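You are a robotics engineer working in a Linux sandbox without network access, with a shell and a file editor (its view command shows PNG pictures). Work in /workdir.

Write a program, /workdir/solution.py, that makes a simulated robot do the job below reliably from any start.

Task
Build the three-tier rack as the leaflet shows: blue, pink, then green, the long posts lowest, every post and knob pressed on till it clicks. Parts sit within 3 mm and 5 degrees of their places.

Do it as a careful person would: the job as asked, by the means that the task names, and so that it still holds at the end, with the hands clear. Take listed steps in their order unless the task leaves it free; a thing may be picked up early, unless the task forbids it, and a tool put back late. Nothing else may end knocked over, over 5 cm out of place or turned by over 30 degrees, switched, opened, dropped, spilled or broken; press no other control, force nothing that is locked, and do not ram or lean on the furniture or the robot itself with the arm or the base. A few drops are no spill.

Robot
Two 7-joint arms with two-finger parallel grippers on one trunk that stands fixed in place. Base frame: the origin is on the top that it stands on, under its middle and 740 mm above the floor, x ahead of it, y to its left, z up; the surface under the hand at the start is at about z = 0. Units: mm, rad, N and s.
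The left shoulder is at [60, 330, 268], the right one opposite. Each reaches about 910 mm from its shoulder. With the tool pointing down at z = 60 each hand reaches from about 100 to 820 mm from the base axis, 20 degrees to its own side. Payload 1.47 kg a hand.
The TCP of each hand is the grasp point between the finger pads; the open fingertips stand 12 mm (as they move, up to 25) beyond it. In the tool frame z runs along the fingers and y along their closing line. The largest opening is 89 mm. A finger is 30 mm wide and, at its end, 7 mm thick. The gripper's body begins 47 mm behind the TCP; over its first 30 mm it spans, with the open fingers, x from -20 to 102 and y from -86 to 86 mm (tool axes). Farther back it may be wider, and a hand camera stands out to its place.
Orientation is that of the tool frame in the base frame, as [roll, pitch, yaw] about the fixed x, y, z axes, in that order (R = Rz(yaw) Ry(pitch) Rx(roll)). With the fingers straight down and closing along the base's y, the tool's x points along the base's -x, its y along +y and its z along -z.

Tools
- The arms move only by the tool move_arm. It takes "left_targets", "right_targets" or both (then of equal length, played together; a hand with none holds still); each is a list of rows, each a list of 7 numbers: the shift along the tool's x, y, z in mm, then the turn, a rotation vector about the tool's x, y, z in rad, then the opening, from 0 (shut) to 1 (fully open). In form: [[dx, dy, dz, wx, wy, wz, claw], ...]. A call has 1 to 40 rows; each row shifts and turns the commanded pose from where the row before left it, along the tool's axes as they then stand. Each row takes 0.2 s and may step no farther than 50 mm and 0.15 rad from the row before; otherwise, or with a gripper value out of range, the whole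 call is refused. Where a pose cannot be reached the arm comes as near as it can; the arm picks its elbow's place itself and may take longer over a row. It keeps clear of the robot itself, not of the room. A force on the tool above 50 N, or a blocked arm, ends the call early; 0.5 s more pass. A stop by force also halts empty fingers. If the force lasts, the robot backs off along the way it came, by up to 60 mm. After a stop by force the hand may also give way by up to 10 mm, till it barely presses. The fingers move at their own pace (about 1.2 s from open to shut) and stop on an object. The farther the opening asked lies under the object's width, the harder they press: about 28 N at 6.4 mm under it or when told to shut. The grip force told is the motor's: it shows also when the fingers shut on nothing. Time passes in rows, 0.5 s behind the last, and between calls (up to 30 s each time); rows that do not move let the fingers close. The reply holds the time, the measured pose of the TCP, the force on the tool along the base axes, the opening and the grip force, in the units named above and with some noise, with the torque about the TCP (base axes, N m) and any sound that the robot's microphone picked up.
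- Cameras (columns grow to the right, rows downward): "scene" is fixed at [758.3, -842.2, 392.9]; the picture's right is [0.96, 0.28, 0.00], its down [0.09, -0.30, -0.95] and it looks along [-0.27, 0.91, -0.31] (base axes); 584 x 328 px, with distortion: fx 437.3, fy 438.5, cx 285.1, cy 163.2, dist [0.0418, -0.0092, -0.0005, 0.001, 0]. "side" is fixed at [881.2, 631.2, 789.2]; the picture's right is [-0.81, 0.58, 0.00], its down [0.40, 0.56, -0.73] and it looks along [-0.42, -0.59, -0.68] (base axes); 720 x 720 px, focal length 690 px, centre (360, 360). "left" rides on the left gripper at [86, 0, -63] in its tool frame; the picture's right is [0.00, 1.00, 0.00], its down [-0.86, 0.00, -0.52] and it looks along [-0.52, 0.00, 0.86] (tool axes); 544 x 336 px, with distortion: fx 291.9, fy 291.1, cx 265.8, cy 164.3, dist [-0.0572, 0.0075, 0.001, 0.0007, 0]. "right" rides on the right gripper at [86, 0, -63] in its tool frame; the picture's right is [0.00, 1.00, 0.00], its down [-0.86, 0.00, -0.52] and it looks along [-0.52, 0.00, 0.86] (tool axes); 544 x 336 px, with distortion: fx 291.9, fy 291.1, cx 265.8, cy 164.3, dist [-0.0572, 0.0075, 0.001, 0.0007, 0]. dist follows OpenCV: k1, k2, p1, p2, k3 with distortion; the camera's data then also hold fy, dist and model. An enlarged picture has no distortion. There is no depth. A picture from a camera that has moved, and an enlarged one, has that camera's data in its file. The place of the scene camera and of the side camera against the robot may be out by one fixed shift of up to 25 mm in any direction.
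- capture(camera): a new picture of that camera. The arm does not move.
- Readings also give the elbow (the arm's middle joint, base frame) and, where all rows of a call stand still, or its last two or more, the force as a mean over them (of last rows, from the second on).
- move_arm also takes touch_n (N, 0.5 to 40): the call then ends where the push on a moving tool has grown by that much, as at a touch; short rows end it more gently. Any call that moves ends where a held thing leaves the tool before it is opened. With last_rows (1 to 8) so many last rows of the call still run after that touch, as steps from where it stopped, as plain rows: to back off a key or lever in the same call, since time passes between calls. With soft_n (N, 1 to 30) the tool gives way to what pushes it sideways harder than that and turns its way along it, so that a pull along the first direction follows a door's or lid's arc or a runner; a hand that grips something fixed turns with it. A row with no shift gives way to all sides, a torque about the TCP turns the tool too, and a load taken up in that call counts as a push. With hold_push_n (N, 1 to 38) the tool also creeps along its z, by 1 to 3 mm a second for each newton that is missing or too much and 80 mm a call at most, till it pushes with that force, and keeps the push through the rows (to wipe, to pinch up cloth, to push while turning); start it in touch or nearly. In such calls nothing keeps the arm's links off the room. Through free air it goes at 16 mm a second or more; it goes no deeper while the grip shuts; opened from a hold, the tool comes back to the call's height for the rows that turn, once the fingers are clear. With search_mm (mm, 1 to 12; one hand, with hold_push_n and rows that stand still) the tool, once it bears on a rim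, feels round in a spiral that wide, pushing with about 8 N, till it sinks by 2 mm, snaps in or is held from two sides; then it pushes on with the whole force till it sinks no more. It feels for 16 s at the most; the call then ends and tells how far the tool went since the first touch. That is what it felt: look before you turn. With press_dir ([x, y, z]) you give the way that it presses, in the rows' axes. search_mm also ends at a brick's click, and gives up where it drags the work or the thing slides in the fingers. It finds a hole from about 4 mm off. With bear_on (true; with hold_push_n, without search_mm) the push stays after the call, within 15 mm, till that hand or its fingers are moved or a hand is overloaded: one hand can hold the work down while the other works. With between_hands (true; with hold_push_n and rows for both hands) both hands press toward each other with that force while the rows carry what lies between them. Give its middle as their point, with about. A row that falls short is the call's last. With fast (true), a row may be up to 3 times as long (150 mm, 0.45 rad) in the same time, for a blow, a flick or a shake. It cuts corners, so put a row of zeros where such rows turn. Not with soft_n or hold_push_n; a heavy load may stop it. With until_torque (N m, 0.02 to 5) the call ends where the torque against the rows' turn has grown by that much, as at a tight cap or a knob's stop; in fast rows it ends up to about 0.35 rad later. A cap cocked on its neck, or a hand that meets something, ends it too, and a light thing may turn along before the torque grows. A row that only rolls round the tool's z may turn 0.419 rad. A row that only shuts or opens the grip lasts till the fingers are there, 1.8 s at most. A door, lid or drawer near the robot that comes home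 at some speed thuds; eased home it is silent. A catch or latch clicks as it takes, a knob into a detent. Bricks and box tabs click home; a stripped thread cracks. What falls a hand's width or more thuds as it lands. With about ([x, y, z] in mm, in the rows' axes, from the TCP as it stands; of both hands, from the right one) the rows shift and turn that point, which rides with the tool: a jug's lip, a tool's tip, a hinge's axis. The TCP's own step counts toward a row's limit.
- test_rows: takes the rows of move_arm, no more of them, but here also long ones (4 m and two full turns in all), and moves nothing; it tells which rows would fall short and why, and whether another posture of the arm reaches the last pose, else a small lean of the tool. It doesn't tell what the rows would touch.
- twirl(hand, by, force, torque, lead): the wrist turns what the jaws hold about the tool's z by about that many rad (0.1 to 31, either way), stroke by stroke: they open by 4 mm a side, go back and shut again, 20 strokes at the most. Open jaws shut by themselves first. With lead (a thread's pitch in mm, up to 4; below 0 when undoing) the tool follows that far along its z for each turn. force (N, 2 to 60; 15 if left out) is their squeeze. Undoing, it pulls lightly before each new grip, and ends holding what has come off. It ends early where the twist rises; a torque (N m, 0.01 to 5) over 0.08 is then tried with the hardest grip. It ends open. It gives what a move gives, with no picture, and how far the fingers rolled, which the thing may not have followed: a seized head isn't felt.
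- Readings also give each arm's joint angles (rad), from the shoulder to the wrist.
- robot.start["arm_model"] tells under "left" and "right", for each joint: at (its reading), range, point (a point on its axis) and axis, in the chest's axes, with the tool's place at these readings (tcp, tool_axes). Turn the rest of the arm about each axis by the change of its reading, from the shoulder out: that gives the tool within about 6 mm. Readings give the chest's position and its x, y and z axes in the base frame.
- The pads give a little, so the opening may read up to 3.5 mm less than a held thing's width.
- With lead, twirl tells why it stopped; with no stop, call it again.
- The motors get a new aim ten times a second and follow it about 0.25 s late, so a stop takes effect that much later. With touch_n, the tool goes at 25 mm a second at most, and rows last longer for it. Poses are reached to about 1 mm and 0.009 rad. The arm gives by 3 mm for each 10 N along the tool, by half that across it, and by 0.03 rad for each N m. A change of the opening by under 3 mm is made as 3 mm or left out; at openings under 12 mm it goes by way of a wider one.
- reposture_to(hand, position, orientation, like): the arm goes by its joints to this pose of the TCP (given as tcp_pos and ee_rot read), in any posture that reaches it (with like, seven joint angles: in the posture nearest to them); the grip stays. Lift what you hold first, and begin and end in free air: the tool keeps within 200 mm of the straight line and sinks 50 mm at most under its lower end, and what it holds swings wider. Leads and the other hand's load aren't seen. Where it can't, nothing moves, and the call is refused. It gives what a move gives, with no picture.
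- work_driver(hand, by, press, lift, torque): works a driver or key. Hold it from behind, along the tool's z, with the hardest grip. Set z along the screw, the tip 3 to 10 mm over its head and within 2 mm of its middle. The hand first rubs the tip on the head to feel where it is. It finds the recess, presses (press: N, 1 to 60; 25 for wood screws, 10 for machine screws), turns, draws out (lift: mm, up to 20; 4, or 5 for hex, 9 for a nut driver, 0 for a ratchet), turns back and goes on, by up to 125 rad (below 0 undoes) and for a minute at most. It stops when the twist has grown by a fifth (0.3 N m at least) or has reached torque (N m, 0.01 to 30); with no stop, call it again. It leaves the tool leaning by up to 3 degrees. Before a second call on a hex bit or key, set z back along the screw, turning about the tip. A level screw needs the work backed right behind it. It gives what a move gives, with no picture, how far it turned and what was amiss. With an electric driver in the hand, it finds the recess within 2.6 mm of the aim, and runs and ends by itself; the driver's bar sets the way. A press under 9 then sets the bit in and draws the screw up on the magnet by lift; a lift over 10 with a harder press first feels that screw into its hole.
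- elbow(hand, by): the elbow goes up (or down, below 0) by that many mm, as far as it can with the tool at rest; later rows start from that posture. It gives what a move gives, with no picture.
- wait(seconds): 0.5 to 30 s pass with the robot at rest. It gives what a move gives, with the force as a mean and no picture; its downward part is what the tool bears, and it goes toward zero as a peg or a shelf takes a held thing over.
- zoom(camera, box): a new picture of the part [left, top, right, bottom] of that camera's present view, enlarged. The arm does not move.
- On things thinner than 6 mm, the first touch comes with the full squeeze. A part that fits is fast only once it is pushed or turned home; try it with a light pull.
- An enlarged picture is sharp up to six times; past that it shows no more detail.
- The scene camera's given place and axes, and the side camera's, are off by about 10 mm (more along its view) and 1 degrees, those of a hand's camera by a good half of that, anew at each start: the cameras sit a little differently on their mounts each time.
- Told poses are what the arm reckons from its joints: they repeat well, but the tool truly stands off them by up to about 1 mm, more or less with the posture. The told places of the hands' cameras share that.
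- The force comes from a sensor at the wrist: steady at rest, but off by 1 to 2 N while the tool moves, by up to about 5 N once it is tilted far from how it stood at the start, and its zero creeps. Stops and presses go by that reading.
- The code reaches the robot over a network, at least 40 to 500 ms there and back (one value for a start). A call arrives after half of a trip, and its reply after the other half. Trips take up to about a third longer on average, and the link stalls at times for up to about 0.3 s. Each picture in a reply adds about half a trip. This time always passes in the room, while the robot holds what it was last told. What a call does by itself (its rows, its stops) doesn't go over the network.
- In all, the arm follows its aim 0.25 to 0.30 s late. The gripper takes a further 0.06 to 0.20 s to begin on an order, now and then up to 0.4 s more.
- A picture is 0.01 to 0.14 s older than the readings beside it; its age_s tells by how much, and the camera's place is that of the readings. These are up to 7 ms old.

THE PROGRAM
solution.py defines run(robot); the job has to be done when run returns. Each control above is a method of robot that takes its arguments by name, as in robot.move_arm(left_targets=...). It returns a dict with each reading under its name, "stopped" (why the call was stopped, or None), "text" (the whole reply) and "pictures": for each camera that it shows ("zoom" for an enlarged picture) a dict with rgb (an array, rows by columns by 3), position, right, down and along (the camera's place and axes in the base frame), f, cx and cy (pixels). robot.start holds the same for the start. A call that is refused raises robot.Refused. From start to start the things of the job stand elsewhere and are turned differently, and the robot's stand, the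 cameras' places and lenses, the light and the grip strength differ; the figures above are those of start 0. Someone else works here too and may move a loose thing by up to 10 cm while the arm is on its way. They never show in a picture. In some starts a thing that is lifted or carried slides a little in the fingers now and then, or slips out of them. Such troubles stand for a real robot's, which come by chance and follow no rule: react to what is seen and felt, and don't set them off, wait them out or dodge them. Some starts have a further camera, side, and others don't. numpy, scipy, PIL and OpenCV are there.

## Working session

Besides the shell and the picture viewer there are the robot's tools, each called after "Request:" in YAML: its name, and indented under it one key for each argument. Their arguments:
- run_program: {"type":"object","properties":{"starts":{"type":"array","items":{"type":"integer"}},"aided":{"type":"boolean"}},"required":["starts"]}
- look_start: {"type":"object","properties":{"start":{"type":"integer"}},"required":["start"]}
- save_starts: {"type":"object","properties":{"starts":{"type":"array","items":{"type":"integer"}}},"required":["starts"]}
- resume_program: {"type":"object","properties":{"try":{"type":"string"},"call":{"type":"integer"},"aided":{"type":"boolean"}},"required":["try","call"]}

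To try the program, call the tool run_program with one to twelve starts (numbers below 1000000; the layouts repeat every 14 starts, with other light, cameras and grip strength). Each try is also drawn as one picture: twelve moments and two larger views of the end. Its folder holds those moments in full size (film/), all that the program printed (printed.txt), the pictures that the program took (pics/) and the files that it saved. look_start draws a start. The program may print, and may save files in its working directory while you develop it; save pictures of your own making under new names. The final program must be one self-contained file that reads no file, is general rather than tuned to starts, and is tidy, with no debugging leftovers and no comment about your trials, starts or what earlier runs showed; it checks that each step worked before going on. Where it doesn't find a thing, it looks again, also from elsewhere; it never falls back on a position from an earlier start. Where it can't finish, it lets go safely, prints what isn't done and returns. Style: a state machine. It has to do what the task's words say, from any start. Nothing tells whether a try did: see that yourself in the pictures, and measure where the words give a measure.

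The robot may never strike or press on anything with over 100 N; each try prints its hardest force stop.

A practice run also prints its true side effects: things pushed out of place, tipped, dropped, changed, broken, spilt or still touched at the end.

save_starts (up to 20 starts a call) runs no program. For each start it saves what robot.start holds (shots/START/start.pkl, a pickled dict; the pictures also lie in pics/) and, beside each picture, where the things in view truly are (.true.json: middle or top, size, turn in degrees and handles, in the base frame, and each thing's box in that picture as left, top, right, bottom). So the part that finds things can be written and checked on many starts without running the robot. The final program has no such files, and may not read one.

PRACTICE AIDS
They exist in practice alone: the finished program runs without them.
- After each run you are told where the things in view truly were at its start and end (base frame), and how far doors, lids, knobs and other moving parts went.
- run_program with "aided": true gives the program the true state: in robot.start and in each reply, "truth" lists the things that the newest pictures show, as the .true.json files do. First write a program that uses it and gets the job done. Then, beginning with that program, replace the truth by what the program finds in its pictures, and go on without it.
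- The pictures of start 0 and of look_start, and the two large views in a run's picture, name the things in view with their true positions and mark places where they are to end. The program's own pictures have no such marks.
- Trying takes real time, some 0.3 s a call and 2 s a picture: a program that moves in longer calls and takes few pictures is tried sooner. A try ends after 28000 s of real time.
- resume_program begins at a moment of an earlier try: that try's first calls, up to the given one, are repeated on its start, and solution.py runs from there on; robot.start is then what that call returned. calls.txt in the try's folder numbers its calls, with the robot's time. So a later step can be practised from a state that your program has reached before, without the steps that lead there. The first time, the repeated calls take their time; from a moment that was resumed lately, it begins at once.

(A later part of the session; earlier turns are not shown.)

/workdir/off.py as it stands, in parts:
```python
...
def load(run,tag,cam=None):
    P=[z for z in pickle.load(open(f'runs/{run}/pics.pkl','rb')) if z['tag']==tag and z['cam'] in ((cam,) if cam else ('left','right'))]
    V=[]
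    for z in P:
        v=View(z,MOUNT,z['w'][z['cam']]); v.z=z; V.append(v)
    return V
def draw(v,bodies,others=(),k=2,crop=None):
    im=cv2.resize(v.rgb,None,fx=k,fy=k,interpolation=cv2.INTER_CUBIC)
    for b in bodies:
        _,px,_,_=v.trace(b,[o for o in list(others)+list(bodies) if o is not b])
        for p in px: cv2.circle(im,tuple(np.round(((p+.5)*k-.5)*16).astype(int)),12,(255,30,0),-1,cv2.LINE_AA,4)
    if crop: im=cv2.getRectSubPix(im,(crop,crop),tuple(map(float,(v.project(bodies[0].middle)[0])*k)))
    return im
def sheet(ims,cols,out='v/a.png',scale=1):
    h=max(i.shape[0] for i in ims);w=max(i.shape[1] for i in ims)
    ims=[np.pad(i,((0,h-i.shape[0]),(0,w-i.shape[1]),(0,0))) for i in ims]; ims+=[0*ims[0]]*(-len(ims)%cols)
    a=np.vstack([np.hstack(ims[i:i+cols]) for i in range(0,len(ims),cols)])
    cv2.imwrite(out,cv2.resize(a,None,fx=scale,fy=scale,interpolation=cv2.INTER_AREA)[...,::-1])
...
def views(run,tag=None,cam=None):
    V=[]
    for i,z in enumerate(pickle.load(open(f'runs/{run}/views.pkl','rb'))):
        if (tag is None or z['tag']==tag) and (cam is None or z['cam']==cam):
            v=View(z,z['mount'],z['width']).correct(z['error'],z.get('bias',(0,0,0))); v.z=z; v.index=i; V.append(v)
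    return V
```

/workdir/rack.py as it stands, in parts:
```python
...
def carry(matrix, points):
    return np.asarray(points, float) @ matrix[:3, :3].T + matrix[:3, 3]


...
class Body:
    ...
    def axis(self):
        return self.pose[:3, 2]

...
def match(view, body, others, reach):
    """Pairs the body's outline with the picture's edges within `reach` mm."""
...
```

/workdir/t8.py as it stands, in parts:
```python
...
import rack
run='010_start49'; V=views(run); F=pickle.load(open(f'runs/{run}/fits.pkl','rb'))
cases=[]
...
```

```bash
cd /workdir && python3 lg.py 59 0 7 ; python3 lg.py 59 1 14 0 ; python3 lg.py 67 0 8; python3 lg.py 67 1 14 
```

```text
--- runs/011_start59
== PICK ('left' 'short post' ([549.52 22.94 21.76]) 'merit 15.9' 34.0 'HAND_OVER')
 t450.2 r travel<park 15 [468.5 -469.7 319.4] [3.14 0.00 0.00] F [-0.1 0.2 0.0] w 33.5 0.1 
 t454.0 l travel<pick 16 [554.2 24.6 95.4] [3.14 -0.00 0.19] F [0.1 0.1 -0.1] w 32.8 0.1 
 fit75 fit_part<pick short post [65] s 1.00 foot [549.69 24.78 21.76] d [0.18 1.84 0.] turn [0.01 -0.03 -0.29] axis [98.03 19.74 0.15]
 fit76 fit_part<pick short post [65] s 0.73 foot [598.73 34.65 21.8] d [0.24 1.59 -0.01] turn [-0.01 0.05 -0.29] axis [-98.03 -19.74 -0.02]
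 t455.3 l travel<pick 3 [553.6 26.3 76.5] [-3.14 -0.00 0.19] F [-0.1 0.0 -0.1] w 32.8 0.2 
 t457.5 l feel<pick 9 [554.9 26.1 54.9] [3.13 -0.01 0.19] F [0.3 0.2 0.6] w 32.8 0.1 STOP8 touch
!! TROUBLE the fingers met something on the way down to the short post
--- runs/011_start59
 fit90 fit_part<pick short post [81] s 0.78 foot [546.72 -1.02 21.58] d [0.06 0.38 0.17] turn [-0.1 0.5 0.12] axis [-98.15 -19.13 -0.29]
 t560.4 r travel<pick 3 [510.3 -7.6 79.2] [-3.14 0.35 0.18] F [-0.3 0.0 0.3] w 33.5 0.0 
 t562.8 r feel<pick 9 [509.9 -8.2 43.4] [-3.14 0.35 0.18] F [-0.3 -0.1 0.2] w 33.5 0.0 
 t564.2 r grip<take<pick 1 [510.0 -8.0 43.7] [3.14 0.35 0.18] F [-0.2 0.0 0.4] w 18.8 28.1 
 t565.7 r go<pick 5 [510.5 -8.2 80.1] [-3.14 0.35 0.18] F [-0.4 -0.1 0.1] w 18.8 27.7 
== HAND_OVER 
 t572.0 r travel<hand_over 27 [448.5 -368.8 148.0] [-3.13 -0.41 1.56] F [-0.3 -0.1 0.0] w 18.8 27.9 
 t577.2 l travel<hand_over 23 [450.0 -283.9 197.0] [2.35 -0.00 -0.00] F [-0.2 -1.5 0.1] w 39.5 0.1 
 fit91 see_load<hand_over short post [82] s 0.86 foot [448.52 -362.04 122.17] d [-0.38 0.47 -0.79] turn [-0.32 0.03 -0.02] axis [0.51 71.53 69.88]
 t578.3 l go<hand_over 2 [452.2 -294.7 183.4] [2.33 0.00 0.0] F [0.2 3.5 1.6] w 40.0 0.5 
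 t579.3 r rest<go<hand_over 0 [447.8 -370.7 147.9] [-3.13 -0.43 1.56] F [-0.7 -4.9 -1.5] w 18.8 27.6 
 t580.3 l go<hand_over 2 [451.9 -296.9 184.8] [2.34 0.00 -0.00] F [0.7 5.7 0.9] w 39.5 0.0 
 t581.5 l feel<hand_over 9 [451.9 -299.8 183.5] [2.32 0.0 -0.00] F [-0.2 -1.4 0.0] w 39.5 0.1 STOP4 touch
 t582.5 l go<hand_over 2 [452.7 -284.4 198.5] [2.33 -0.00 0.0] F [-0.2 -1.5 0.2] w 39.5 0.0 
!! TROUBLE the hands met on passing the part
--- runs/011_start67
 t408.9 r travel<park 15 [469.9 -469.8 320.3] [-3.14 0.00 0.0] F [-0.7 0.1 -0.9] w 33.6 0.0 
 t412.0 l travel<pick 11 [455.6 284.5 95.4] [-3.14 0.00 -0.35] F [0.0 0.8 -0.2] w 32.7 0.0 
 fit50 fit_part<pick short post [55] s 1.00 foot [456.33 283.37 21.18] d [0.08 -0.33 0.7] turn [0.23 0.62 -0.07] axis [93.78 -34.7 1.46]
 fit51 fit_part<pick short post [55] s 0.73 foot [502.71 266.22 21.87] d [-0.44 -0.2 0.07] turn [-0.02 -0.04 -0.06] axis [-93.76 34.67 -2.68]
 t414.2 l travel<pick 3 [455.9 283.8 77.7] [-3.14 0.00 -0.35] F [0.0 0.9 -0.6] w 32.7 0.1 
 t416.9 l feel<pick 9 [455.8 283.8 41.8] [-3.14 0.00 -0.35] F [0.2 0.7 -0.4] w 32.7 0.1 
 t418.6 l grip<take<pick 1 [455.8 283.8 41.9] [-3.14 0.00 -0.35] F [0.3 0.8 -0.3] w 18.9 28.1 
 t420.7 l go<pick 5 [455.9 284.0 77.7] [-3.14 0.00 -0.35] F [-0.1 0.5 -0.4] w 0.0 15.3 STOP5 the held thing left the tool; the commanded pose
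!! TROUBLE the short post slipped out of the left hand
--- runs/011_start67
 t542.5 l travel<pick 16 [425.0 82.1 100.6] [3.13 0.35 1.34] F [0.1 0.9 -0.4] w 32.7 0.1 
 fit65 fit_part<pick short post [71] s 1.00 foot [421.91 67.81 21.59] d [0.72 -0.46 0.36] turn [0.06 -0.01 -0.52] axis [22.53 97.39 -2.94]
 fit66 fit_part<pick short post [71] s 0.80 foot [433.24 116.63 20.09] d [1.23 -0.43 0.39] turn [-0.09 0.02 -0.56] axis [-22.59 -97.36 3.22]
 t544.7 l travel<pick 3 [425.5 81.0 82.6] [3.13 0.35 1.34] F [0.2 0.5 -0.3] w 32.7 0.1 
 t547.3 l feel<pick 9 [425.8 80.9 46.6] [3.13 0.35 1.34] F [0.4 0.6 0.1] w 32.7 0.1 
 t549.1 l grip<take<pick 1 [425.7 80.9 46.8] [3.13 0.35 1.34] F [0.5 0.4 0.3] w 18.9 27.6 
 t551.0 l go<pick 5 [425.8 80.8 82.4] [3.13 0.35 1.34] F [-0.2 0.6 -0.3] w 18.9 28.2 
== HAND_OVER 
 t557.7 l travel<hand_over 29 [449.4 218.7 150.9] [-3.14 -0.46 -1.56] F [0.2 0.4 -0.4] w 18.9 27.6 
 t562.4 r travel<hand_over 19 [450.9 135.3 200.9] [-2.35 0.0 0.00] F [-0.8 0.6 -1.3] w 39.6 0.1 
 fit67 see_load<hand_over short post [72] s 0.92 foot [449.42 209.37 122.83] d [-1.93 -1.82 -0.02] turn [-1.16 0.03 0.01] axis [-0.04 -68.88 72.49]
 t564.3 r go<hand_over 2 [450.5 147.6 189.8] [-2.37 0.0 -0.00] F [-0.7 -4.0 0.4] w 39.6 0.7 
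 t566.0 r feel<hand_over 9 [450.0 151.6 185.8] [-2.36 0.0 -0.00] F [-1.1 -0.4 -1.0] w 39.6 0.1 STOP4 touch
 t567.4 r go<hand_over 2 [448.7 135.6 203.2] [-2.38 0.00 -0.00] F [-0.8 0.6 -1.3] w 39.6 0.1 
!! TROUBLE the hands met on passing the part
```

```bash
cd /workdir && python3 lg.py 61 0 32 | grep -v "r press.*F \[.* [0-9]\.[0-9]\] w 18" ; python3 lg.py 62 0 28
```

```text
--- runs/011_start61
 t250.6 r creep<lower_onto 2 [460.8 76.3 131.6] [3.13 -0.19 1.29] F [0.2 0.0 -0.2] w 18.7 28.1 
 t251.6 r creep<lower_onto 2 [461.7 76.8 128.6] [3.13 -0.19 1.29] F [0.0 0.0 0.0] w 18.7 27.9 
 t252.7 r creep<lower_onto 2 [461.4 76.8 126.4] [3.13 -0.18 1.29] F [0.2 -0.3 0.3] w 18.7 27.7 
 t254.5 r feel<lower_onto 10 [461.4 76.7 121.1] [3.13 -0.18 1.29] F [-0.1 -0.7 0.8] w 18.7 27.7 STOP6 touch
LOWER long post 6.7 off [0.07 0.17 6.67] F [-0.1 -0.7 0.8]
 t256.1 r go<fit_part 4 [461.3 76.6 140.9] [-3.14 -0.18 1.29] F [0.1 0.0 -0.1] w 18.7 28.2 
 t257.3 r travel<aim_part 3 [461.8 77.8 145.2] [-3.14 -0.18 1.29] F [-0.2 0.1 0.3] w 18.7 28.4 
 fit41 see_load<aim_part long post [39] s 0.68 foot [465.35 89.09 72.09] d [0.1 0.96 0.01] turn [1.42 -0.52 0.01] axis [-0.44 -2.62 99.96]
 fit42 see_load<aim_part long post [39] s 0.77 foot [464.91 87.58 67.89] d [-0.33 -0.55 -4.2] turn [-3.95 1.18 0.01] axis [2.52 6.73 99.74]
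 fit43 see_load<aim_part long post [39] s 0.77 foot [464.82 87.33 67.07] d [-0.1 -0.25 -0.81] turn [0.08 -0.02 0.] axis [2.48 6.59 99.75]
 fit44 track_rack<aim_part rack [39] s 0.93 foot [408.63 -5.49 12.01] d [0.1 -0.38 -0.02] turn [0. 0.01 0.05] axis [0.01 -0. 100.]
 fit45 aim_part<fit_part long post [39 40] s 0.75 foot [464.83 87.11 66.73] d [0.01 -0.22 -0.35] turn [0.54 -0.23 0.01] axis [2.07 5.65 99.82]
 fit46 track_rack<aim_part rack [40] s 0.99 foot [408.45 -5.18 12.02] d [-0.17 0.3 0.01] turn [0. 0. 0.01] axis [0.01 -0. 100.]
 t259.4 r creep<lower_onto 2 [459.7 74.7 136.2] [3.14 -0.24 1.3] F [0.4 0.1 0.2] w 18.7 27.6 
 t260.5 r creep<lower_onto 2 [460.9 73.2 132.7] [3.14 -0.24 1.3] F [0.1 -0.1 0.1] w 18.7 28.3 
 t261.6 r creep<lower_onto 2 [459.7 73.4 129.9] [3.14 -0.24 1.3] F [0.0 0.0 0.1] w 18.7 28.1 
 t262.7 r creep<lower_onto 2 [461.3 73.2 127.8] [3.14 -0.24 1.3] F [-0.3 -0.3 0.5] w 18.7 27.8 
 t264.6 r feel<lower_onto 10 [460.9 72.7 120.6] [3.14 -0.24 1.3] F [-0.2 -0.5 0.7] w 18.7 27.4 STOP6 touch
LOWER long post 4.9 off [0.34 -0.68 4.94] F [-0.2 -0.5 0.7]
 t266.8 r press<fit_part 2 [460.4 72.2 120.5] [3.13 -0.25 1.30] F [-0.2 -1.1 11.1] w 18.7 27.6 
 t267.9 r press<fit_part 2 [460.1 72.3 120.6] [3.13 -0.25 1.30] F [0.2 -2.3 15.8] w 18.7 27.9 
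 t269.0 r press<fit_part 2 [460.0 71.8 120.3] [3.13 -0.26 1.30] F [-0.5 -2.0 21.2] w 18.7 28.5 
 t270.1 r press<fit_part 2 [460.1 71.7 120.2] [3.13 -0.26 1.30] F [-1.1 -3.4 26.4] w 18.7 27.9 
 t271.2 r press<fit_part 2 [460.2 71.0 120.2] [3.12 -0.27 1.30] F [-1.4 -3.1 32.1] w 18.7 28.5 
 t272.3 r press<fit_part 2 [458.8 66.5 112.3] [3.12 -0.26 1.30] F [-1.2 -7.0 26.9] w 18.4 27.1 
 t273.4 r press<fit_part 2 [459.0 66.8 112.3] [3.12 -0.25 1.30] F [-3.0 -11.2 34.4] w 18.4 28.0 
 t276.8 r grip<release<fit_part 1 [461.0 71.9 113.0] [3.13 -0.23 1.30] F [-0.1 -0.1 0.0] w 33.5 0.1 
 t278.5 r go<fit_part 5 [460.7 72.9 166.4] [-3.13 -0.24 1.29] F [0.0 -0.2 0.0] w 33.5 0.0 
 fit47 track_rack<fit_part rack [41] s 0.94 foot [409.27 -4.78 12.02] d [0.81 0.4 -0.] turn [-0. 0.01 0.22] axis [0.01 0.01 100.]
 fit48 bears_part<fit_part long post [41] s 0.34 foot [464.91 89.3 38.] d [-0.75 1.71 -0.02] turn [1.61 0.6 -0.] axis [1.05 -2.81 99.95]
!! TROUBLE the long post does not stand on its stud
--- runs/011_start62
LOWER knob 7.7 off [-0.15 -0.19 7.74] F [0.6 0.7 0.7]
 t707.5 l go<fit_part 5 [357.6 22.0 270.9] [3.12 0.44 -1.30] F [0.7 0.3 -0.2] w 18.6 27.9 
 t708.7 l travel<aim_part 3 [356.5 22.6 274.9] [3.12 0.44 -1.30] F [1.0 0.1 -0.7] w 18.6 27.9 
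 fit107 see_load<aim_part knob [100] s 0.53 foot [352.93 32.98 242.71] d [0.8 -2.45 -1.28] turn [-0.06 -0.02 -0.] axis [0.02 0.13 100.]
 fit108 see_load<aim_part knob [100] s 0.83 foot [352.02 35.25 241.55] d [-0.11 -0.18 -2.44] turn [-0.69 -0.19 0.01] axis [-0.28 1.24 99.99]
 fit109 see_load<aim_part knob [100] s 0.81 foot [351.94 35.4 241.51] d [-0.07 0.15 -0.05] turn [0.19 0.05 -0.] axis [-0.19 0.91 100.]
 fit110 track_rack<aim_part rack [100] s 0.82 foot [411.32 -55.63 11.92] d [-0.1 0.69 -0.08] turn [-0.02 0. 0.07] axis [0. 0.03 100.]
 fit111 aim_part<fit_part knob [100 101] s 0.84 foot [352.01 35.34 241.48] d [0.06 -0.06 -0.02] turn [0.11 0. -0.] axis [-0.19 0.71 100.]
 fit112 track_rack<aim_part rack [101] s 0.87 foot [411.42 -56.06 11.93] d [0.1 -0.49 0.01] turn [0. 0. 0.] axis [0. -0. 100.]
 t710.6 l creep<lower_onto 4 [356.7 22.7 263.7] [3.12 0.45 -1.31] F [0.3 0.3 -0.2] w 18.6 27.9 
 t711.7 l creep<lower_onto 2 [356.7 22.6 259.5] [3.12 0.45 -1.31] F [0.4 0.4 -0.4] w 18.6 27.7 
 t712.7 l creep<lower_onto 2 [357.9 22.9 257.4] [3.12 0.45 -1.31] F [0.4 0.1 -0.5] w 18.6 28.4 
 t713.7 l creep<lower_onto 2 [357.0 22.4 255.1] [3.12 0.45 -1.31] F [0.8 0.2 -0.4] w 18.6 27.9 
 t715.4 l feel<lower_onto 10 [357.3 22.1 250.6] [3.12 0.45 -1.31] F [0.9 0.3 0.2] w 18.6 28.0 STOP5 touch
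 t732.6 l lower_onto<g<fit_part 3 {'hold_push_n': 10 'search_mm': 4 'press_dir': [0.433271636279175 -0.01849797353305192 0.891798682531352]} [353.2 21.3 243.2] [3.12 0.46 -1.26] F [2.0 -2.4 7.3] w 18.6 28.1 {'the left tool went si
LOWER knob 0.5 off [-5.17 -0.77 0.46] F [2. -2.4 7.3]
 t733.6 l press<fit_part 2 [352.9 20.0 242.7] [3.12 0.47 -1.25] F [2.5 -1.6 13.4] w 18.6 27.9 
 t734.7 l press<fit_part 2 [353.4 20.2 242.6] [3.13 0.46 -1.25] F [2.4 -2.5 19.5] w 18.6 27.5 
 t735.7 l press<fit_part 2 [352.8 20.8 241.6] [3.13 0.46 -1.25] F [2.5 -3.1 25.1] w 18.6 27.4 
 t736.7 l press<fit_part 2 [353.5 20.6 239.6] [3.13 0.46 -1.25] F [3.4 -2.6 28.3] w 18.6 27.9 
 t737.8 l press<fit_part 2 [353.0 20.6 238.7] [3.13 0.46 -1.25] F [3.4 -2.9 33.8] w 18.6 28.2 
 t739.2 l press<fit_part 4 [353.4 20.7 238.8] [3.12 0.46 -1.26] F [2.3 -1.9 11.7] w 18.6 27.8 
 t740.9 l grip<release<fit_part 1 [354.0 20.6 238.8] [3.12 0.46 -1.25] F [0.3 0.5 -0.3] w 33.8 0.1 
 t742.5 l go<fit_part 5 [352.5 22.9 288.3] [3.11 0.47 -1.26] F [0.7 -0.1 -0.3] w 33.8 0.0 
 t743.6 r rest<go<fit_part 0 [468.7 -470.2 320.1] [-3.14 -0.00 0.00] F [-0.1 0.0 -0.1] w 33.8 0.1 
 t744.6 l go<fit_part 2 [353.4 21.2 292.4] [3.12 0.46 -1.26] F [0.6 0.3 -0.4] w 33.8 0.0 
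 fit113 track_rack<fit_part rack [102] s 0.61 foot [412.55 -51.71 11.91] d [1.13 4.36 -0.02] turn [-0. 0. 2.12] axis [0. 0. 100.]
 fit114 bears_part<fit_part knob [102] s 0.29 foot [352.1 37.74 210.36] d [1.03 0.38 0.45] turn [0.02 -0.13 -0.] axis [-0.23 -0.03 100.]
!! TROUBLE the knob does not stand on its stud
```

```bash
cd /workdir && cat > fv.py <<'EOF'
"""fv.py [s<run>] fit-index | v<view> | b<fit: prior> ...: draws logged fits"""
from off import *
import sys,glob
ims=[];cols=3
for a in sys.argv[1:]:
    if a[0]=='s':
        run=sorted(glob.glob(f'runs/*start{a[1:]}' if '_' not in a else 'runs/'+a[1:].replace('_','_start')))[-1][5:]
        V=views(run); F=pickle.load(open(f'runs/{run}/fits.pkl','rb')); continue
    if a[0]=='c': cols=int(a[1:]); continue
    if a[0]=='v': ims.append(V[int(a[1:])].rgb); continue
    f=F[int(a.lstrip('b'))]; ims+=[draw(V[i],[f['body' if a[0]=='b' else 'result']],f['others'],k=1) for i in f['views']]
sheet(ims,min(cols,len(ims)))
EOF
cat > inhand.py <<'EOF'
"""truth vs. estimate of held parts"""
from off import *
import sys,glob
for d in sorted(glob.glob(f'runs/{sys.argv[1]}*')):
    run=d[5:]; Z=pickle.load(open(d+'/views.pkl','rb')); F=pickle.load(open(d+'/fits.pkl','rb')); seen=set()
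    for i,f in enumerate(F):
        if f['who'].startswith(('see_load','see_tier')) and f['views'][0] not in seen and len(f['views'])==1:
            seen.add(f['views'][0]); z=Z[f['views'][0]]; b=f['body']
            H={'knob':22,'long post':80,'short post':60}.get(b.name,36)
            c=carry(b.pose,[0,0,H/2]); T=[t for t in z['truth'] if b.name in t['name']]
            if not T: continue
            t=min(T,key=lambda t:norm(t['centre']-c)); e=(t['centre']-c)@f['pivot'][:3,:3]
            last=[g for g in F if g['who']==f['who'] and g['views']==f['views']][-1]; r=last['result']
            e2=(t['centre']-carry(r.pose,[0,0,H/2]))@f['pivot'][:3,:3]
            if norm(e)>2.5 or norm(e2)>2.5 or last['support']<.6: print(run[-7:],'fit',i,b.name,f['who'][9:13],'truth-prior',e.round(1),'tilt',t.get('tilt'),'%.0f'%np.degrees(np.arccos(b.axis[2])),'| truth-est',e2.round(1),'%.0f'%np.degrees(np.arccos(r.axis[2])),'s %.2f %.2f'%(f['support'],last['support']))
EOF
python3 inhand.py 011; python3 fv.py s61 45 s62 111 s68 $(grep -B2 -m1 "TROUBLE" runs/011_start68/log.txt | grep -o "fit[0-9]\+" | tail -1 | tr -d fit) s59 $(grep -B2 "TROUBLE the knob" runs/011_start59/log.txt | grep -o "fit[0-9]\+" | tail -1 | tr -d fit)
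```

```text
start56 fit 62 short post hand truth-prior [ 0.5  2.9 -0.7] tilt 45 45 | truth-est [-1.7 -1.   2.7] 45 s 0.91 0.91
start56 fit 76 short post hand truth-prior [ 5.  -0.4 -2.5] tilt 46 45 | truth-est [ 0.3 -0.2 -0.5] 46 s 0.96 0.96
start57 fit 69 short post aim_ truth-prior [-0.8  0.  -0.5] tilt 2 0 | truth-est [ 1.2  0.3 -2.5] 2 s 0.69 0.90
start59 fit 31 long post aim_ truth-prior [-0.5 -1.1 -0.3] tilt 0 0 | truth-est [-13.3  -0.4  -0.6] 16 s 0.66 0.68
start59 fit 35 long post aim_ truth-prior [-12.8  -0.4  -0.7] tilt 17 0 | truth-est [-9.8 -0.1 -3.4] 0 s 0.61 0.66
start59 fit 41 long post aim_ truth-prior [-9.2 -0.5 -2.7] tilt 15 0 | truth-est [-8.1 -0.7 -5. ] 0 s 0.74 0.74
start59 fit 47 long post aim_ truth-prior [-7.9 -0.  -2.2] tilt 14 0 | truth-est [-8.4  0.1 -3.6] 0 s 0.76 0.76
start59 fit 123 knob aim_ truth-prior [ 0.3 -3.3 -1.6] tilt 2 0 | truth-est [-0.9 -4.4 -2.9] 0 s 0.51 0.39
start61 fit 11 long post aim_ truth-prior [-0.6  0.   0.9] tilt 1 0 | truth-est [-0.9  0.9  2.3] 1 s 0.89 0.89
start61 fit 33 long post aim_ truth-prior [-1.2 -0.1 -0.1] tilt 1 0 | truth-est [-6.4  0.2 -5.7] 12 s 0.73 0.79
start61 fit 37 long post aim_ truth-prior [-5.7  0.4 -5.8] tilt 13 0 | truth-est [-5.5  0.3 -5.8] 0 s 0.79 0.79
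start61 fit 41 long post aim_ truth-prior [-5.2 -0.  -0.9] tilt 10 0 | truth-est [-6.1  0.1 -6.3] 4 s 0.68 0.77
start62 fit 19 long post aim_ truth-prior [-1.1  0.2  0. ] tilt 1 0 | truth-est [-2.1  0.8  1.3] 1 s 0.96 0.96
start62 fit 95 knob aim_ truth-prior [-0.9  0.5  0.2] tilt 2 0 | truth-est [ 1.9 -0.6 -3.5] 5 s 0.51 0.77
start62 fit 101 knob aim_ truth-prior [ 2.8 -0.4 -1.4] tilt 6 0 | truth-est [ 1.7 -0.5 -3.7] 1 s 0.56 0.82
start62 fit 107 knob aim_ truth-prior [ 3.2  0.1 -1.5] tilt 6 0 | truth-est [ 2.2 -0.1 -3.8] 1 s 0.53 0.81
start62 fit 119 knob aim_ truth-prior [-0.5  0.9 -0.5] tilt 1 0 | truth-est [ 2.3  0.1 -3.7] 4 s 0.55 0.74
start62 fit 125 knob aim_ truth-prior [ 3.4 -0.  -1.9] tilt 4 0 | truth-est [ 0.4 -0.1 -1.9] 0 s 0.68 0.68
start64 fit 54 short post hand truth-prior [-2.5 -0.6  2. ] tilt 44 45 | truth-est [ 0.2 -0.3  0.4] 44 s 0.99 0.99
start64 fit 83 knob aim_ truth-prior [-0.5  3.2  0.7] tilt 0 0 | truth-est [-0.2  2.3  0. ] 0 s 0.39 0.40
start64 fit 103 knob aim_ truth-prior [-2.  -0.5  0.5] tilt 1 0 | truth-est [ 1.8 -0.8 -3.5] 3 s 0.52 0.75
start64 fit 109 knob aim_ truth-prior [ 3.  -0.9 -1.2] tilt 4 0 | truth-est [ 0.2 -0.8 -1.3] 0 s 0.61 0.61
start64 fit 115 knob aim_ truth-prior [ 0.   0.2 -0.1] tilt 1 0 | truth-est [ 2.  -0.4 -3.7] 1 s 0.50 0.78
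start64 fit 121 knob aim_ truth-prior [ 3.  -0.3 -1.2] tilt 2 0 | truth-est [-1.4 -0.6 -0.3] 3 s 0.55 0.55
start65 fit 50 short post hand truth-prior [-1.4 -1.3  1.7] tilt 49 45 | truth-est [ 0.1  0.7 -1. ] 49 s 0.93 0.93
start66 fit 56 short post hand truth-prior [-2.3  1.2  0.9] tilt 44 44 | truth-est [-0.1  0.2  0. ] 44 s 0.99 0.99
start66 fit 77 green fit_ truth-prior [ 0.8 -2.7  0.4] tilt 0 0 | truth-est [ 1.6  0.2 -0.5] 0 s 0.89 0.89
start66 fit 81 knob aim_ truth-prior [ 0.4  1.7 -1.8] tilt 3 0 | truth-est [ 0.3  0.9 -1.9] 0 s 0.73 0.73
start66 fit 104 knob aim_ truth-prior [ 0.9 -2.1 -1.1] tilt 2 0 | truth-est [-0.4 -3.1 -2.8] 2 s 0.45 0.50
start66 fit 110 knob aim_ truth-prior [-0.9 -3.4 -0.6] tilt 3 0 | truth-est [-1.8 -4.1 -2.3] 1 s 0.45 0.43
start66 fit 116 knob aim_ truth-prior [ 0.6 -2.  -0.9] tilt 0 0 | truth-est [-1.1 -3.4 -6.3] 2 s 0.47 0.51
start67 fit 44 short post hand truth-prior [1.3 2.2 1.2] tilt 44 45 | truth-est [-0.1  0.4 -0.8] 44 s 0.96 0.96
start67 fit 59 short post hand truth-prior [1.3 1.1 2.4] tilt 46 45 | truth-est [ 0.3  0.1 -0.6] 46 s 0.96 0.96
start68 fit 101 knob aim_ truth-prior [ 0.1  2.1 -0.8] tilt 1 0 | truth-est [-0.5  3.6 -3.8] 1 s 0.46 0.63
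start68 fit 107 knob aim_ truth-prior [ 0.4  4.  -0. ] tilt 1 0 | truth-est [-3.   4.3 -1.7] 1 s 0.53 0.52
start68 fit 113 knob aim_ truth-prior [-1.8  4.1  1.1] tilt 3 0 | truth-est [-1.2  4.2 -0. ] 1 s 0.44 0.42
start68 fit 119 knob aim_ truth-prior [-0.2  1.8  0.4] tilt 2 0 | truth-est [ 1.9  3.2 -3. ] 1 s 0.46 0.47
start68 fit 125 knob aim_ truth-prior [-0.1  2.7  0.1] tilt 2 0 | truth-est [ 1.3  4.  -2.4] 2 s 0.33 0.51
start68 fit 131 knob aim_ truth-prior [ 1.1  4.6 -0.3] tilt 0 0 | truth-est [-0.5  4.3 -1.6] 4 s 0.52 0.52
start68 fit 137 knob aim_ truth-prior [ 1.   4.4 -0.2] tilt 3 0 | truth-est [-0.8  4.4 -1.1] 3 s 0.56 0.58
start68 fit 143 knob aim_ truth-prior [-0.4  3.9  0.3] tilt 5 0 | truth-est [ 0.6  3.7 -1.2] 0 s 0.50 0.56
```

View /workdir/v/a.png

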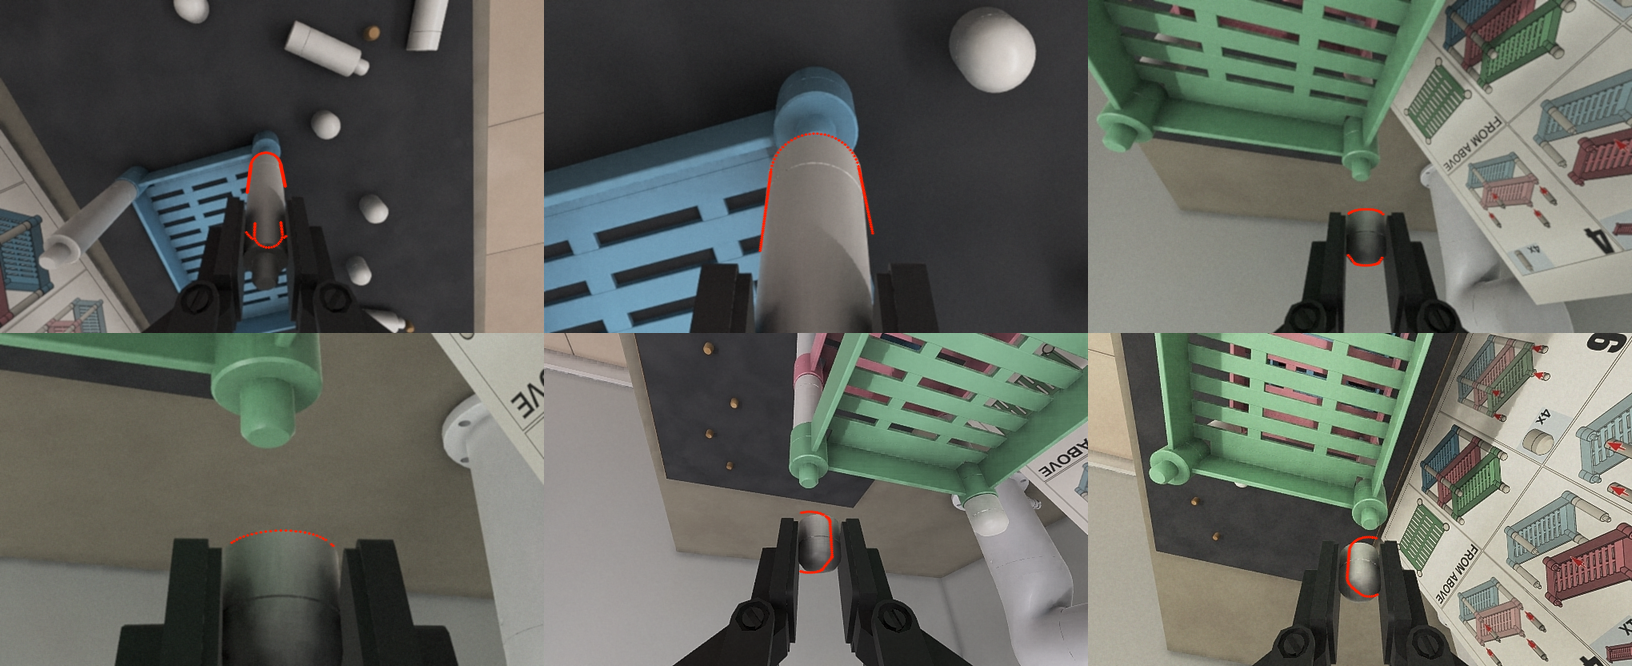

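```bash
cd /workdir && grep -c "left the tool" runs/011*/log.txt | tr '\n' ' '; python3 lg.py 59 3 4 3; python3 lg.py 59 "stock 1" 0 0 >/dev/null; grep -A40 "slipped" runs/011_start59/log.txt | grep -m1 stock | cut -c1-400; tail -n 4 runs/011_start58/log.txt runs/011_start67/log.txt | sed -e 's/ q \[.*\] e [0-9.]*//' | cut -c1-250; grep -h -o "'heard': '[^']*'" runs/011*/log.txt | sort | uniq -c; python3 lg.py 68 0 12
```

```text
runs/011_start56/log.txt:0 runs/011_start57/log.txt:0 runs/011_start58/log.txt:1 runs/011_start59/log.txt:1 runs/011_start60/log.txt:0 runs/011_start61/log.txt:0 runs/011_start62/log.txt:0 runs/011_start64/log.txt:0 runs/011_start65/log.txt:0 runs/011_start66/log.txt:0 runs/011_start67/log.txt:2 runs/011_start68/log.txt:0 --- runs/011_start59
 t755.3 r grip<take<pick 1 [509.0 -7.3 44.4] [-3.13 0.34 0.20] F [-0.5 -0.6 0.5] w 18.8 27.4 
 t756.9 r go<pick 5 [509.3 -7.4 80.4] [-3.14 0.35 0.20] F [-0.5 -0.3 0.3] w 18.8 27.5 
== HAND_OVER 
 t758.5 r travel<hand_over 27 [509.5 -6.8 215.7] [-3.13 0.34 0.20] F [-0.9 -0.2 0.1] w 0.0 22.4 STOP5 the held thing left the tool; the commanded pose
!! TROUBLE the short post slipped out of the right hand
== RECOVER 
 t759.7 r grip<free_hands<recover 1 [509.6 -6.5 215.7] [-3.13 0.34 0.20] F [-0.4 -0.4 0.6] w 8.0 0.1 
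 t761.3 r go<free_hands 5 [523.1 -4.5 253.4] [-3.13 0.34 0.20] F [-0.5 -0.5 0.5] w 8.0 0.0 
  fit103 find_tier<take_stock pink [114, 110, 115] s 0.68 foot [409.48 -55.2  108.29] d [3.48 0.8  0.29] turn [-0.15  0.34 -1.91] axis [  0.6    0.26 100.  ]
==> runs/011_start58/log.txt <==
 t539.9 r follow<go<free_hands 2  [500.0, 90.4, 184.3] [-3.131, -0.007, 1.285] F [0.2, 0.2, -0.3] w 18.8 27.4 
 t540.8 r follow<travel<put_down 19  [501.0, 90.3, 191.6] [-3.131, -0.009, 1.283] F [0.4, 0.4, 0.0] w 18.8 28.4 {'right hand out of reach, approached as far as the arm can': 'row 1 (row 1: joint 1 at its end (1 is at the shoulder); short by 4.0 mm an
 t541.9 r rest<follow<travel<put_down 0 {'seconds': 0.5} [501.3, 90.1, 191.3] [-3.131, -0.01, 1.284] F [0.6, 0.3, -0.3] w 18.8 27.4 
 t544.6 r follow<travel<put_down 11  [559.4, -226.6, 110.5] [-3.14, -0.007, 1.313] F [0.3, 0.3, -0.3] w 0.0 16.0 {'stopped': 'stopped in row 11 (right hand): the held thing left the tool; the commanded pose is now the measured one', 'stopped in row 1

==> runs/011_start67/log.txt <==
 t887.0 l follow<go<free_hands 4  [450.0, 222.8, 168.6] [3.138, -0.462, -1.56] F [-0.3, -0.2, -0.2] w 18.9 28.4 
 t888.4 r rest<follow<go<free_hands 0 {'seconds': 0.5} [471.0, -470.0, 323.0] [-3.142, 0.011, -0.004] F [-0.5, -0.4, -1.3] w 39.9 0.1 
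 t889.7 l follow<go<free_hands 2  [451.1, 217.2, 170.9] [-3.14, -0.438, -1.571] F [0.0, 0.1, -0.1] w 18.9 27.8 
 t892.0 l follow<travel<put_down 29  [445.5, 186.4, 148.7] [2.862, -0.311, -0.852] F [0.0, 0.1, -0.4] w 0.0 22.8 {'stopped': 'stopped in row 7 (left hand): the held thing left the tool; the commanded pose is now the measured one', 'heard': 'thud', 's
    105 'heard': 'snap'
      1 'heard': 'thud'
--- runs/011_start68
 fit112 track_rack<aim_part rack [99] s 1.00 foot [411.21 45.38 12.34] d [-0.05 -0.14 0.] turn [0. 0. -0.] axis [0.01 -0. 100.]
 t727.1 l creep<lower_onto 4 [467.3 128.8 265.4] [3.12 0.39 -1.29] F [1.0 0.3 0.1] w 18.8 27.7 
 t728.1 l creep<lower_onto 2 [468.2 129.1 261.8] [3.12 0.4 -1.29] F [0.9 0.1 0.0] w 18.8 28.5 
 t729.1 l creep<lower_onto 2 [467.0 130.3 259.3] [3.12 0.4 -1.29] F [0.9 0.0 0.0] w 18.8 27.9 
 t730.1 l creep<lower_onto 2 [467.0 130.2 256.6] [3.12 0.4 -1.29] F [0.9 0.1 0.0] w 18.8 27.7 
 t732.1 l feel<lower_onto 10 [467.4 129.2 251.9] [3.12 0.4 -1.29] F [0.8 0.1 0.3] w 18.8 28.0 STOP6 touch
LOWER knob 7.2 off [0.25 -0.69 7.15] F [0.8 0.1 0.3]
 t733.5 l go<fit_part 4 [467.1 129.5 272.2] [3.12 0.4 -1.29] F [0.9 0.3 -0.3] w 18.8 28.0 
 t734.7 l travel<aim_part 3 [467.4 128.3 275.8] [3.12 0.4 -1.29] F [0.8 0.1 -0.4] w 18.8 27.7 
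 fit113 see_load<aim_part knob [100] s 0.44 foot [470.04 134.27 243.82] d [0.49 -0.83 -0.41] turn [-0.03 0.04 -0.] axis [-0.5 0.2 100.]
 fit114 see_load<aim_part knob [100] s 0.40 foot [469.51 135.43 243.88] d [-0.04 0.33 -0.36] turn [-0.58 -0.12 0.01] axis [-0.77 1.17 99.99]
 fit115 see_load<aim_part knob [100] s 0.42 foot [469.44 135.91 243.42] d [-0.07 0.48 -0.46] turn [-0.29 -0.05 0.] axis [-0.86 1.67 99.98]
!! TROUBLE the knob is not to be seen in the left hand
```

```bash
cd /workdir && python3 lg.py 68 "PICK ('left', 'knob'" 0 8; python3 lg.py 60 0 8;  python3 lg.py 60 1 8 | tail -7; python3 lg.py 64 0 6; python3 lg.py 64 2 2 0 q; grep -h "view 3[0-9] " runs/011_start68/log.txt | head -3; python3 - <<'EOF'
import pickle,glob,numpy as np
np.set_printoptions(precision=1,suppress=True,linewidth=200)
for d in sorted(glob.glob('runs/011*')):
    Z=pickle.load(open(d+'/views.pkl','rb'))
    print(d[-2:],*[(z['error']*[1,1,1,1e3,1e3,1e3],z['bias'])[k] for s in('left','right') for z in [[z for z in Z if z['cam']==s][-1]] for k in (0,1)])
EOF
```

```text
--- runs/011_start68
== PICK ('left' 'knob' ([551.32 48.54 11.55]) 'merit 17.7' 34.0 'FIT_PART')
 t587.7 l travel<pick 29 [552.8 47.6 96.4] [-3.13 0.0 -1.04] F [0.8 -0.1 -0.2] w 34.0 0.0 
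 fit82 fit_part<pick knob [83] s 1.00 foot [550.94 48.83 11.62] d [-0.38 0.29 0.06] turn [-0.16 0.1 -0.43] axis [-0.6 0.09 100.]
 t589.1 l travel<pick 3 [551.6 48.5 77.2] [-3.13 0.00 -1.03] F [0.7 0.0 -0.3] w 34.0 0.0 
 t591.5 l feel<pick 9 [552.5 48.6 41.5] [-3.13 0.0 -1.03] F [1.1 -0.3 0.0] w 34.0 0.1 
 t593.1 l grip<take<pick 1 [552.1 48.7 41.2] [-3.13 0.0 -1.03] F [0.8 -0.2 0.0] w 18.8 28.2 
 t594.7 l go<pick 5 [552.0 48.4 77.3] [-3.13 0.0 -1.03] F [0.8 -0.1 -0.5] w 18.8 27.5 
== FIT_PART 
 t598.8 l travel<aim_part 16 [356.4 135.8 272.9] [-3.13 0.00 -1.29] F [0.7 -0.1 -0.2] w 18.8 28.0 
--- runs/011_start60
== PICK ('left' 'short post' ([465.87 144.29 22.03]) 'merit 1.4' 34.0 'HAND_OVER')
 t566.3 r travel<park 18 [469.6 -470.6 318.0] [-3.13 0.0 0.0] F [0.3 0.1 -0.5] w 33.7 0.1 
 t569.8 l travel<pick 13 [479.6 148.2 101.9] [3.14 0.35 0.33] F [-0.2 0.2 -0.4] w 35.7 0.0 
 fit66 fit_part<pick short post [65] s 0.94 foot [465.29 146.34 21.78] d [-0.58 2.05 -0.25] turn [-0.25 0.73 0.11] axis [-94.37 -33.07 -0.47]
 fit67 fit_part<pick short post [65] s 0.84 foot [417.94 129.77 21.54] d [-0.72 1.91 0.42] turn [-0.18 0.51 0.06] axis [94.4 32.98 0.89]
 t572.0 l travel<pick 3 [478.5 150.3 82.6] [3.14 0.35 0.33] F [-0.6 -0.2 0.0] w 35.7 0.1 
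 t574.7 l feel<pick 9 [478.7 150.3 46.9] [3.14 0.35 0.33] F [-0.5 -0.2 0.1] w 35.7 0.1 
 t576.5 l grip<take<pick 1 [480.8 150.6 50.1] [3.13 0.34 0.33] F [0.9 0.3 5.2] w 0.0 22.0 
!! TROUBLE the left hand did not get hold of the short post
 t631.2 l travel<pick 13 [478.4 147.2 101.4] [-3.14 0.34 0.35] F [0.0 -0.1 -0.2] w 34.0 0.1 
 fit71 fit_part<pick short post [76] s 0.94 foot [465.78 143.33 21.29] d [0.24 0.03 -0.14] turn [-0.26 0.7 -0.09] axis [-93.85 -34.51 -0.91]
 fit72 fit_part<pick short post [76] s 0.83 foot [418.61 126.01 20.95] d [-0.04 0.03 0.63] turn [-0.24 0.65 -0.12] axis [93.87 34.46 1.02]
 t633.5 l travel<pick 3 [478.7 147.4 82.3] [-3.13 0.34 0.35] F [-0.1 -0.3 0.2] w 34.0 0.1 
 t636.1 l feel<pick 9 [479.2 147.1 47.0] [-3.14 0.34 0.35] F [-0.3 -0.1 0.0] w 34.0 0.0 
 t637.8 l grip<take<pick 1 [480.9 147.4 50.2] [3.14 0.34 0.35] F [1.0 0.5 5.4] w 0.0 21.6 
!! TROUBLE the left hand did not get hold of the short post
--- runs/011_start64
== PICK ('left' 'pink' ([389.76 224.01 12.07]) 'merit 17.7' 18 'FIT_TIER')
 t255.1 r travel<park 17 [469.1 -470.5 319.1] [-3.13 -0.00 -0.00] F [0.5 -0.2 -0.4] w 33.5 0.1 
 t259.3 l travel<pick 17 [332.4 222.6 156.6] [3.13 0.0 -1.57] F [-0.1 0.4 -0.2] w 88.9 0.2 
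 fit34 pick pink [37] s 0.90 foot [389.88 224.1 12.08] d [0.11 0.09 0.01] turn [-0.33 -0.3 0.09] axis [0.23 0.44 100.]
 t261.4 l travel<pick 5 [332.6 222.6 82.3] [3.13 -0.00 -1.57] F [-0.3 0.9 0.4] w 17.9 0.0 
 t263.6 l feel<pick 9 [333.3 222.2 60.4] [3.13 -0.00 -1.57] F [-0.1 0.4 0.7] w 17.9 0.2 STOP7 touch
!! TROUBLE the fingers met something on the way down to the pink
--- runs/011_start64
 t695.0 l go<look_around 6 [543.9 156.7 302.5] [3.13 -0.00 -0.00] F [0.0 0.9 0.0] w 88.9 0.0 q [-0.6 0.2 1.0 1.7 -0.2 1.3 0.5] e 549.9 
 t698.5 l go<look_around 7 [391.1 70.3 325.6] [3.13 -0.54 -0.00] F [-0.9 1.5 0.9] w 88.9 0.2 q [-0.3 -0.9 0.9 2.4 0.5 0.9 0.3] e 483.0 STOP7 the arm was blocked (upper arm on something outs
!! TROUBLE the left arm was stopped: stopped in row 7 (left hand): the arm was blocked (upper arm on something outside); the commanded pose is now the measured one
 view 30 aim_part tool-read [-0.15  0.11  0.01]
 view 31 aim_part tool-read [-0.14  0.2   0.1 ]
 view 32 aim_part tool-read [ 0.03 -0.12  0.1 ]
56 [ 0.5  3.4 -4.  -0.  -3.4  6.4] [ 0.3 -0.8  1. ] [-3.1  0.4  2.5  8.7 -4.1  3.7] [-0.3  0.8 -1.3]
57 [-2.   2.9 -0.6 -1.6  6.2 -1. ] [-0.2  0.1 -0.2] [ 5.3  5.5 -9.4  5.6  7.4  1.2] [ 0.2 -0.1 -1.2]
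58 [ 3.5  0.2 -8.  -1.  -7.3  5.3] [ 0.1 -0.4 -1.1] [  5.8   3.2 -12.4   4.5 -12.4   6.4] [-0.1  0.4 -1.2]
59 [ -1.8  -2.1  -6.6   7.6 -10.7   0.4] [-0.2 -0.3 -0.8] [-3.4 -5.9 -5.1  0.7 -3.8  1. ] [ 0.2  0.3 -0.7]
60 [-8.9  2.2 -0.8  9.   2.8  1.4] [ 0.1  0.  -0.3] [ 1.7  3.6  2.  10.9  1.   1.1] [-0.1 -0.  -0. ]
61 [-4.2  5.9  3.3  8.4 -2.9 -1.3] [-0.2 -0.1 -0.5] [-0.8  1.9 -3.9 -2.6  8.5  2.9] [ 0.2  0.1 -0.9]
62 [-6.5 -5.6 -5.2 -5.   2.5 -4.5] [-0.1 -0.1 -0.6] [ 1.7 -0.7 -4.3 -4.1 -1.8 -4. ] [ 0.1  0.1 -0.8]
64 [ 0.1 -5.  -1.9 23.7  3.  -5.3] [ 0.5  0.3 -2.5] [ 3.7 -0.2  1.7  5.7  6.9  2.6] [-0.5 -0.3 -0. ]
65 [ 1.1  3.5 -2.5 -1.6  8.2  2.3] [-0.3 -0.2 -0.6] [  4.7  -2.  -13.5   3.    6.2  -3.2] [ 0.3  0.2 -1.2]
66 [ 1.5  5.2  4.2 -1.9 -1.5 -1.4] [ 0.8  0.1 -1.5] [-1.   6.4 -2.2  6.  -2.4 -6.6] [-0.8 -0.1 -0.9]
67 [  1.6   6.3 -10.2   8.8  -8.3   3.5] [ 0.5 -0.2 -2.4] [ 1.1  0.5  2.2  3.2 20.4 -2.4] [-0.5  0.2 -1.1]
68 [-4.2  6.2 -1.3 -5.1 -4.3 -8.6] [0.3 0.1 0.1] [ 1.3  1.3  4.4  7.7 -6.1  7.8] [-0.3 -0.1 -0.8]
```

```bash
cd /workdir && cat > kin.py <<'EOF'
import pickle,re,glob,numpy as np
from scipy.spatial.transform import Rotation as R
np.set_printoptions(precision=2,suppress=True,linewidth=200)
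M=pickle.load(open('shots/0/start.pkl','rb'))['arm_model']
def fk(side,q):
    m=M[side]; Rr=np.eye(3); t=np.zeros(3); P=[];A=[]
    for p,a,d in zip(np.array(m['point']),np.array(m['axis']),np.array(q)-m['at']):
        P.append(Rr@p+t);A.append(Rr@a); r=R.from_rotvec(a*d).as_matrix(); t=t+Rr@(p-r@p); Rr=Rr@r
    return Rr@m['tcp']+t+[0,0,268],Rr@np.array(m['tool_axes']).T,np.array(P)+[0,0,268],np.array(A)
def rows(d):
    for l in open(d+'/log.txt'):
        m=re.match(r' t([\d.]+) (.) (\S+) (\d+) .*?\[(.*?)\] \[(.*?)\] F.* q \[(.*?)\]',l)
        if m and 'press_dir' not in l and not m[3].startswith('rest'): yield float(m[1]),{'l':'left','r':'right'}[m[2]],m[3],*[np.array(eval(m[k])) for k in (5,6,7)]
if __name__=='__main__':
  import sys
  for d in sorted(glob.glob(f'runs/{sys.argv[1]}*')):
    for side in ('left','right'):
        Rw=[r for r in rows(d) if r[1]==side]
        home=[r[5][2] for r in Rw if np.linalg.norm(abs(r[3])-[470,470,320])<6]
        home=[h for i,h in enumerate(home) if i==0 or h!=home[i-1]]
        E=np.array([fk(side,r[5])[2][2] for r in Rw]); Q=np.array([r[5] for r in Rw])
        print(d[-2:],side[0],'minx %.0f'%E[:,0].min(),Rw[E[:,0].argmin()][2][-10:],'J1 %.1f..%.1f J3 %.1f..%.1f J7 %.1f'%(Q[:,0].min(),Q[:,0].max(),Q[:,2].min(),Q[:,2].max(),abs(Q[:,6]).max()),'home J3',*home[:9])
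EOF
python3 kin.py 011
```

```text
56 l minx -100 ook_around J1 0.2..3.0 J3 -2.2..0.3 J7 2.2 home J3 -0.5 -0.7 -1.0 -1.1 -1.0 -1.2 -1.1 -1.2
56 r minx -77 ook_around J1 0.6..3.1 J3 -2.0..-0.2 J7 2.1 home J3 -0.9 -1.1 -1.2 -1.1 -1.2 -1.1 -1.0
57 l minx -120 ook_around J1 -2.2..0.9 J3 -0.7..2.7 J7 2.3 home J3 -0.3 -0.5 -0.7 -0.3 0.1 0.8 2.1 2.0 0.4
57 r minx -85 ravel<pick J1 0.1..1.0 J3 -0.8..0.4 J7 2.2 home J3 -0.4 -0.6 -0.8 -0.7 -0.6 -0.7 -0.5 -0.4 -0.6
58 l minx -93 ook_around J1 0.2..2.7 J3 -1.9..0.2 J7 2.0 home J3 -0.5 -0.8 -1.0 -1.2 -1.1 -1.0
58 r minx -84 ook_around J1 0.7..3.1 J3 -1.8..-0.3 J7 2.0 home J3 -1.0 -1.2 -1.1 -1.0 -1.1 -1.0 -1.1
59 l minx -129 ook_around J1 -0.4..1.1 J3 -0.8..0.7 J7 2.3 home J3 -0.5 -0.7 -0.8 -0.7 -0.3 -0.2 -0.5 -0.0 -0.2
59 r minx -98 ook_around J1 0.1..3.0 J3 -2.1..0.3 J7 2.4 home J3 -0.5 -0.8 -1.1 -0.9 -0.4 -0.6 -0.7 -0.9 -0.8
60 l minx -98 ook_around J1 -0.2..2.7 J3 -2.1..0.4 J7 2.7 home J3 -0.4 -0.7 -0.8 -1.1 -1.0 -0.6 -0.2 -0.4 -0.6
60 r minx -81 ook_around J1 0.2..3.0 J3 -2.5..0.2 J7 2.1 home J3 -0.6 -0.8 -1.0 -1.1 -2.3 -2.4 -1.1
61 l minx -113 ook_around J1 -0.0..2.6 J3 -1.8..0.6 J7 2.5 home J3 -0.3 -0.5 -0.7 -1.0 -1.1
61 r minx -85 ook_around J1 0.5..3.1 J3 -2.0..-0.1 J7 2.1 home J3 -0.8 -1.1 -1.2 -1.1 -1.0
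62 l minx -128 ook_around J1 -0.8..0.7 J3 -0.8..1.0 J7 2.3 home J3 -0.3 -0.5 -0.6 -0.3 0.1 0.4 0.2 -0.0 -0.1
62 r minx -111 l<aim_part J1 0.2..3.1 J3 -2.5..0.2 J7 2.1 home J3 -0.5 -0.8 -1.0 -2.4 -2.3 -2.4 -2.3 -2.5 -1.1
64 l minx -159 ook_around J1 -0.7..1.1 J3 -0.8..1.0 J7 2.3 home J3 -0.3 -0.5 -0.4 -0.7 -0.8 -0.4 0.0 0.3 0.2
64 r minx -120 ravel<pick J1 0.5..3.1 J3 -2.1..-0.1 J7 2.2 home J3 -0.8 -1.1 -1.2 -1.1 -0.9 -1.1 -0.9
65 l minx -149 ook_around J1 0.4..2.5 J3 -2.4..-0.1 J7 2.1 home J3 -0.7 -1.1 -1.2 -1.1 -1.0 -0.9 -1.1 -2.1 -2.0
65 r minx -80 ook_around J1 -0.1..1.1 J3 -0.7..0.8 J7 2.3 home J3 -0.2 -0.4 -0.3 -0.4 -0.3 -0.6 -0.7 -0.5 -0.7
66 l minx -77 ook_around J1 0.6..2.9 J3 -2.0..-0.2 J7 2.1 home J3 -0.9 -1.1 -1.2 -1.1 -1.2 -1.1 -1.0 -1.1 -1.0
66 r minx -102 ook_around J1 -0.1..1.9 J3 -1.6..0.7 J7 2.4 home J3 -0.2 -0.4 -0.5 -0.4 -0.3 -0.6 -0.8 -1.1 -1.2
67 l minx -105 ook_around J1 0.1..2.7 J3 -2.1..0.3 J7 2.5 home J3 -0.7 -1.0 -1.1 -1.0 -0.5 -0.7 -0.6 -0.4 -0.6
67 r minx -85 ook_around J1 0.5..2.9 J3 -2.0..-0.1 J7 2.1 home J3 -0.8 -1.1 -1.2 -1.1 -1.0
68 l minx -105 ook_around J1 -0.5..1.2 J3 -1.2..0.6 J7 2.5 home J3 -0.5 -0.8 -1.0 -0.9 -0.6 -0.3 0.0 0.2 0.1
68 r minx -102 ook_around J1 -0.0..1.6 J3 -1.2..0.6 J7 2.5 home J3 -0.3 -0.5 -0.4 -0.6 -0.4 -0.6 -0.8 -1.1
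```

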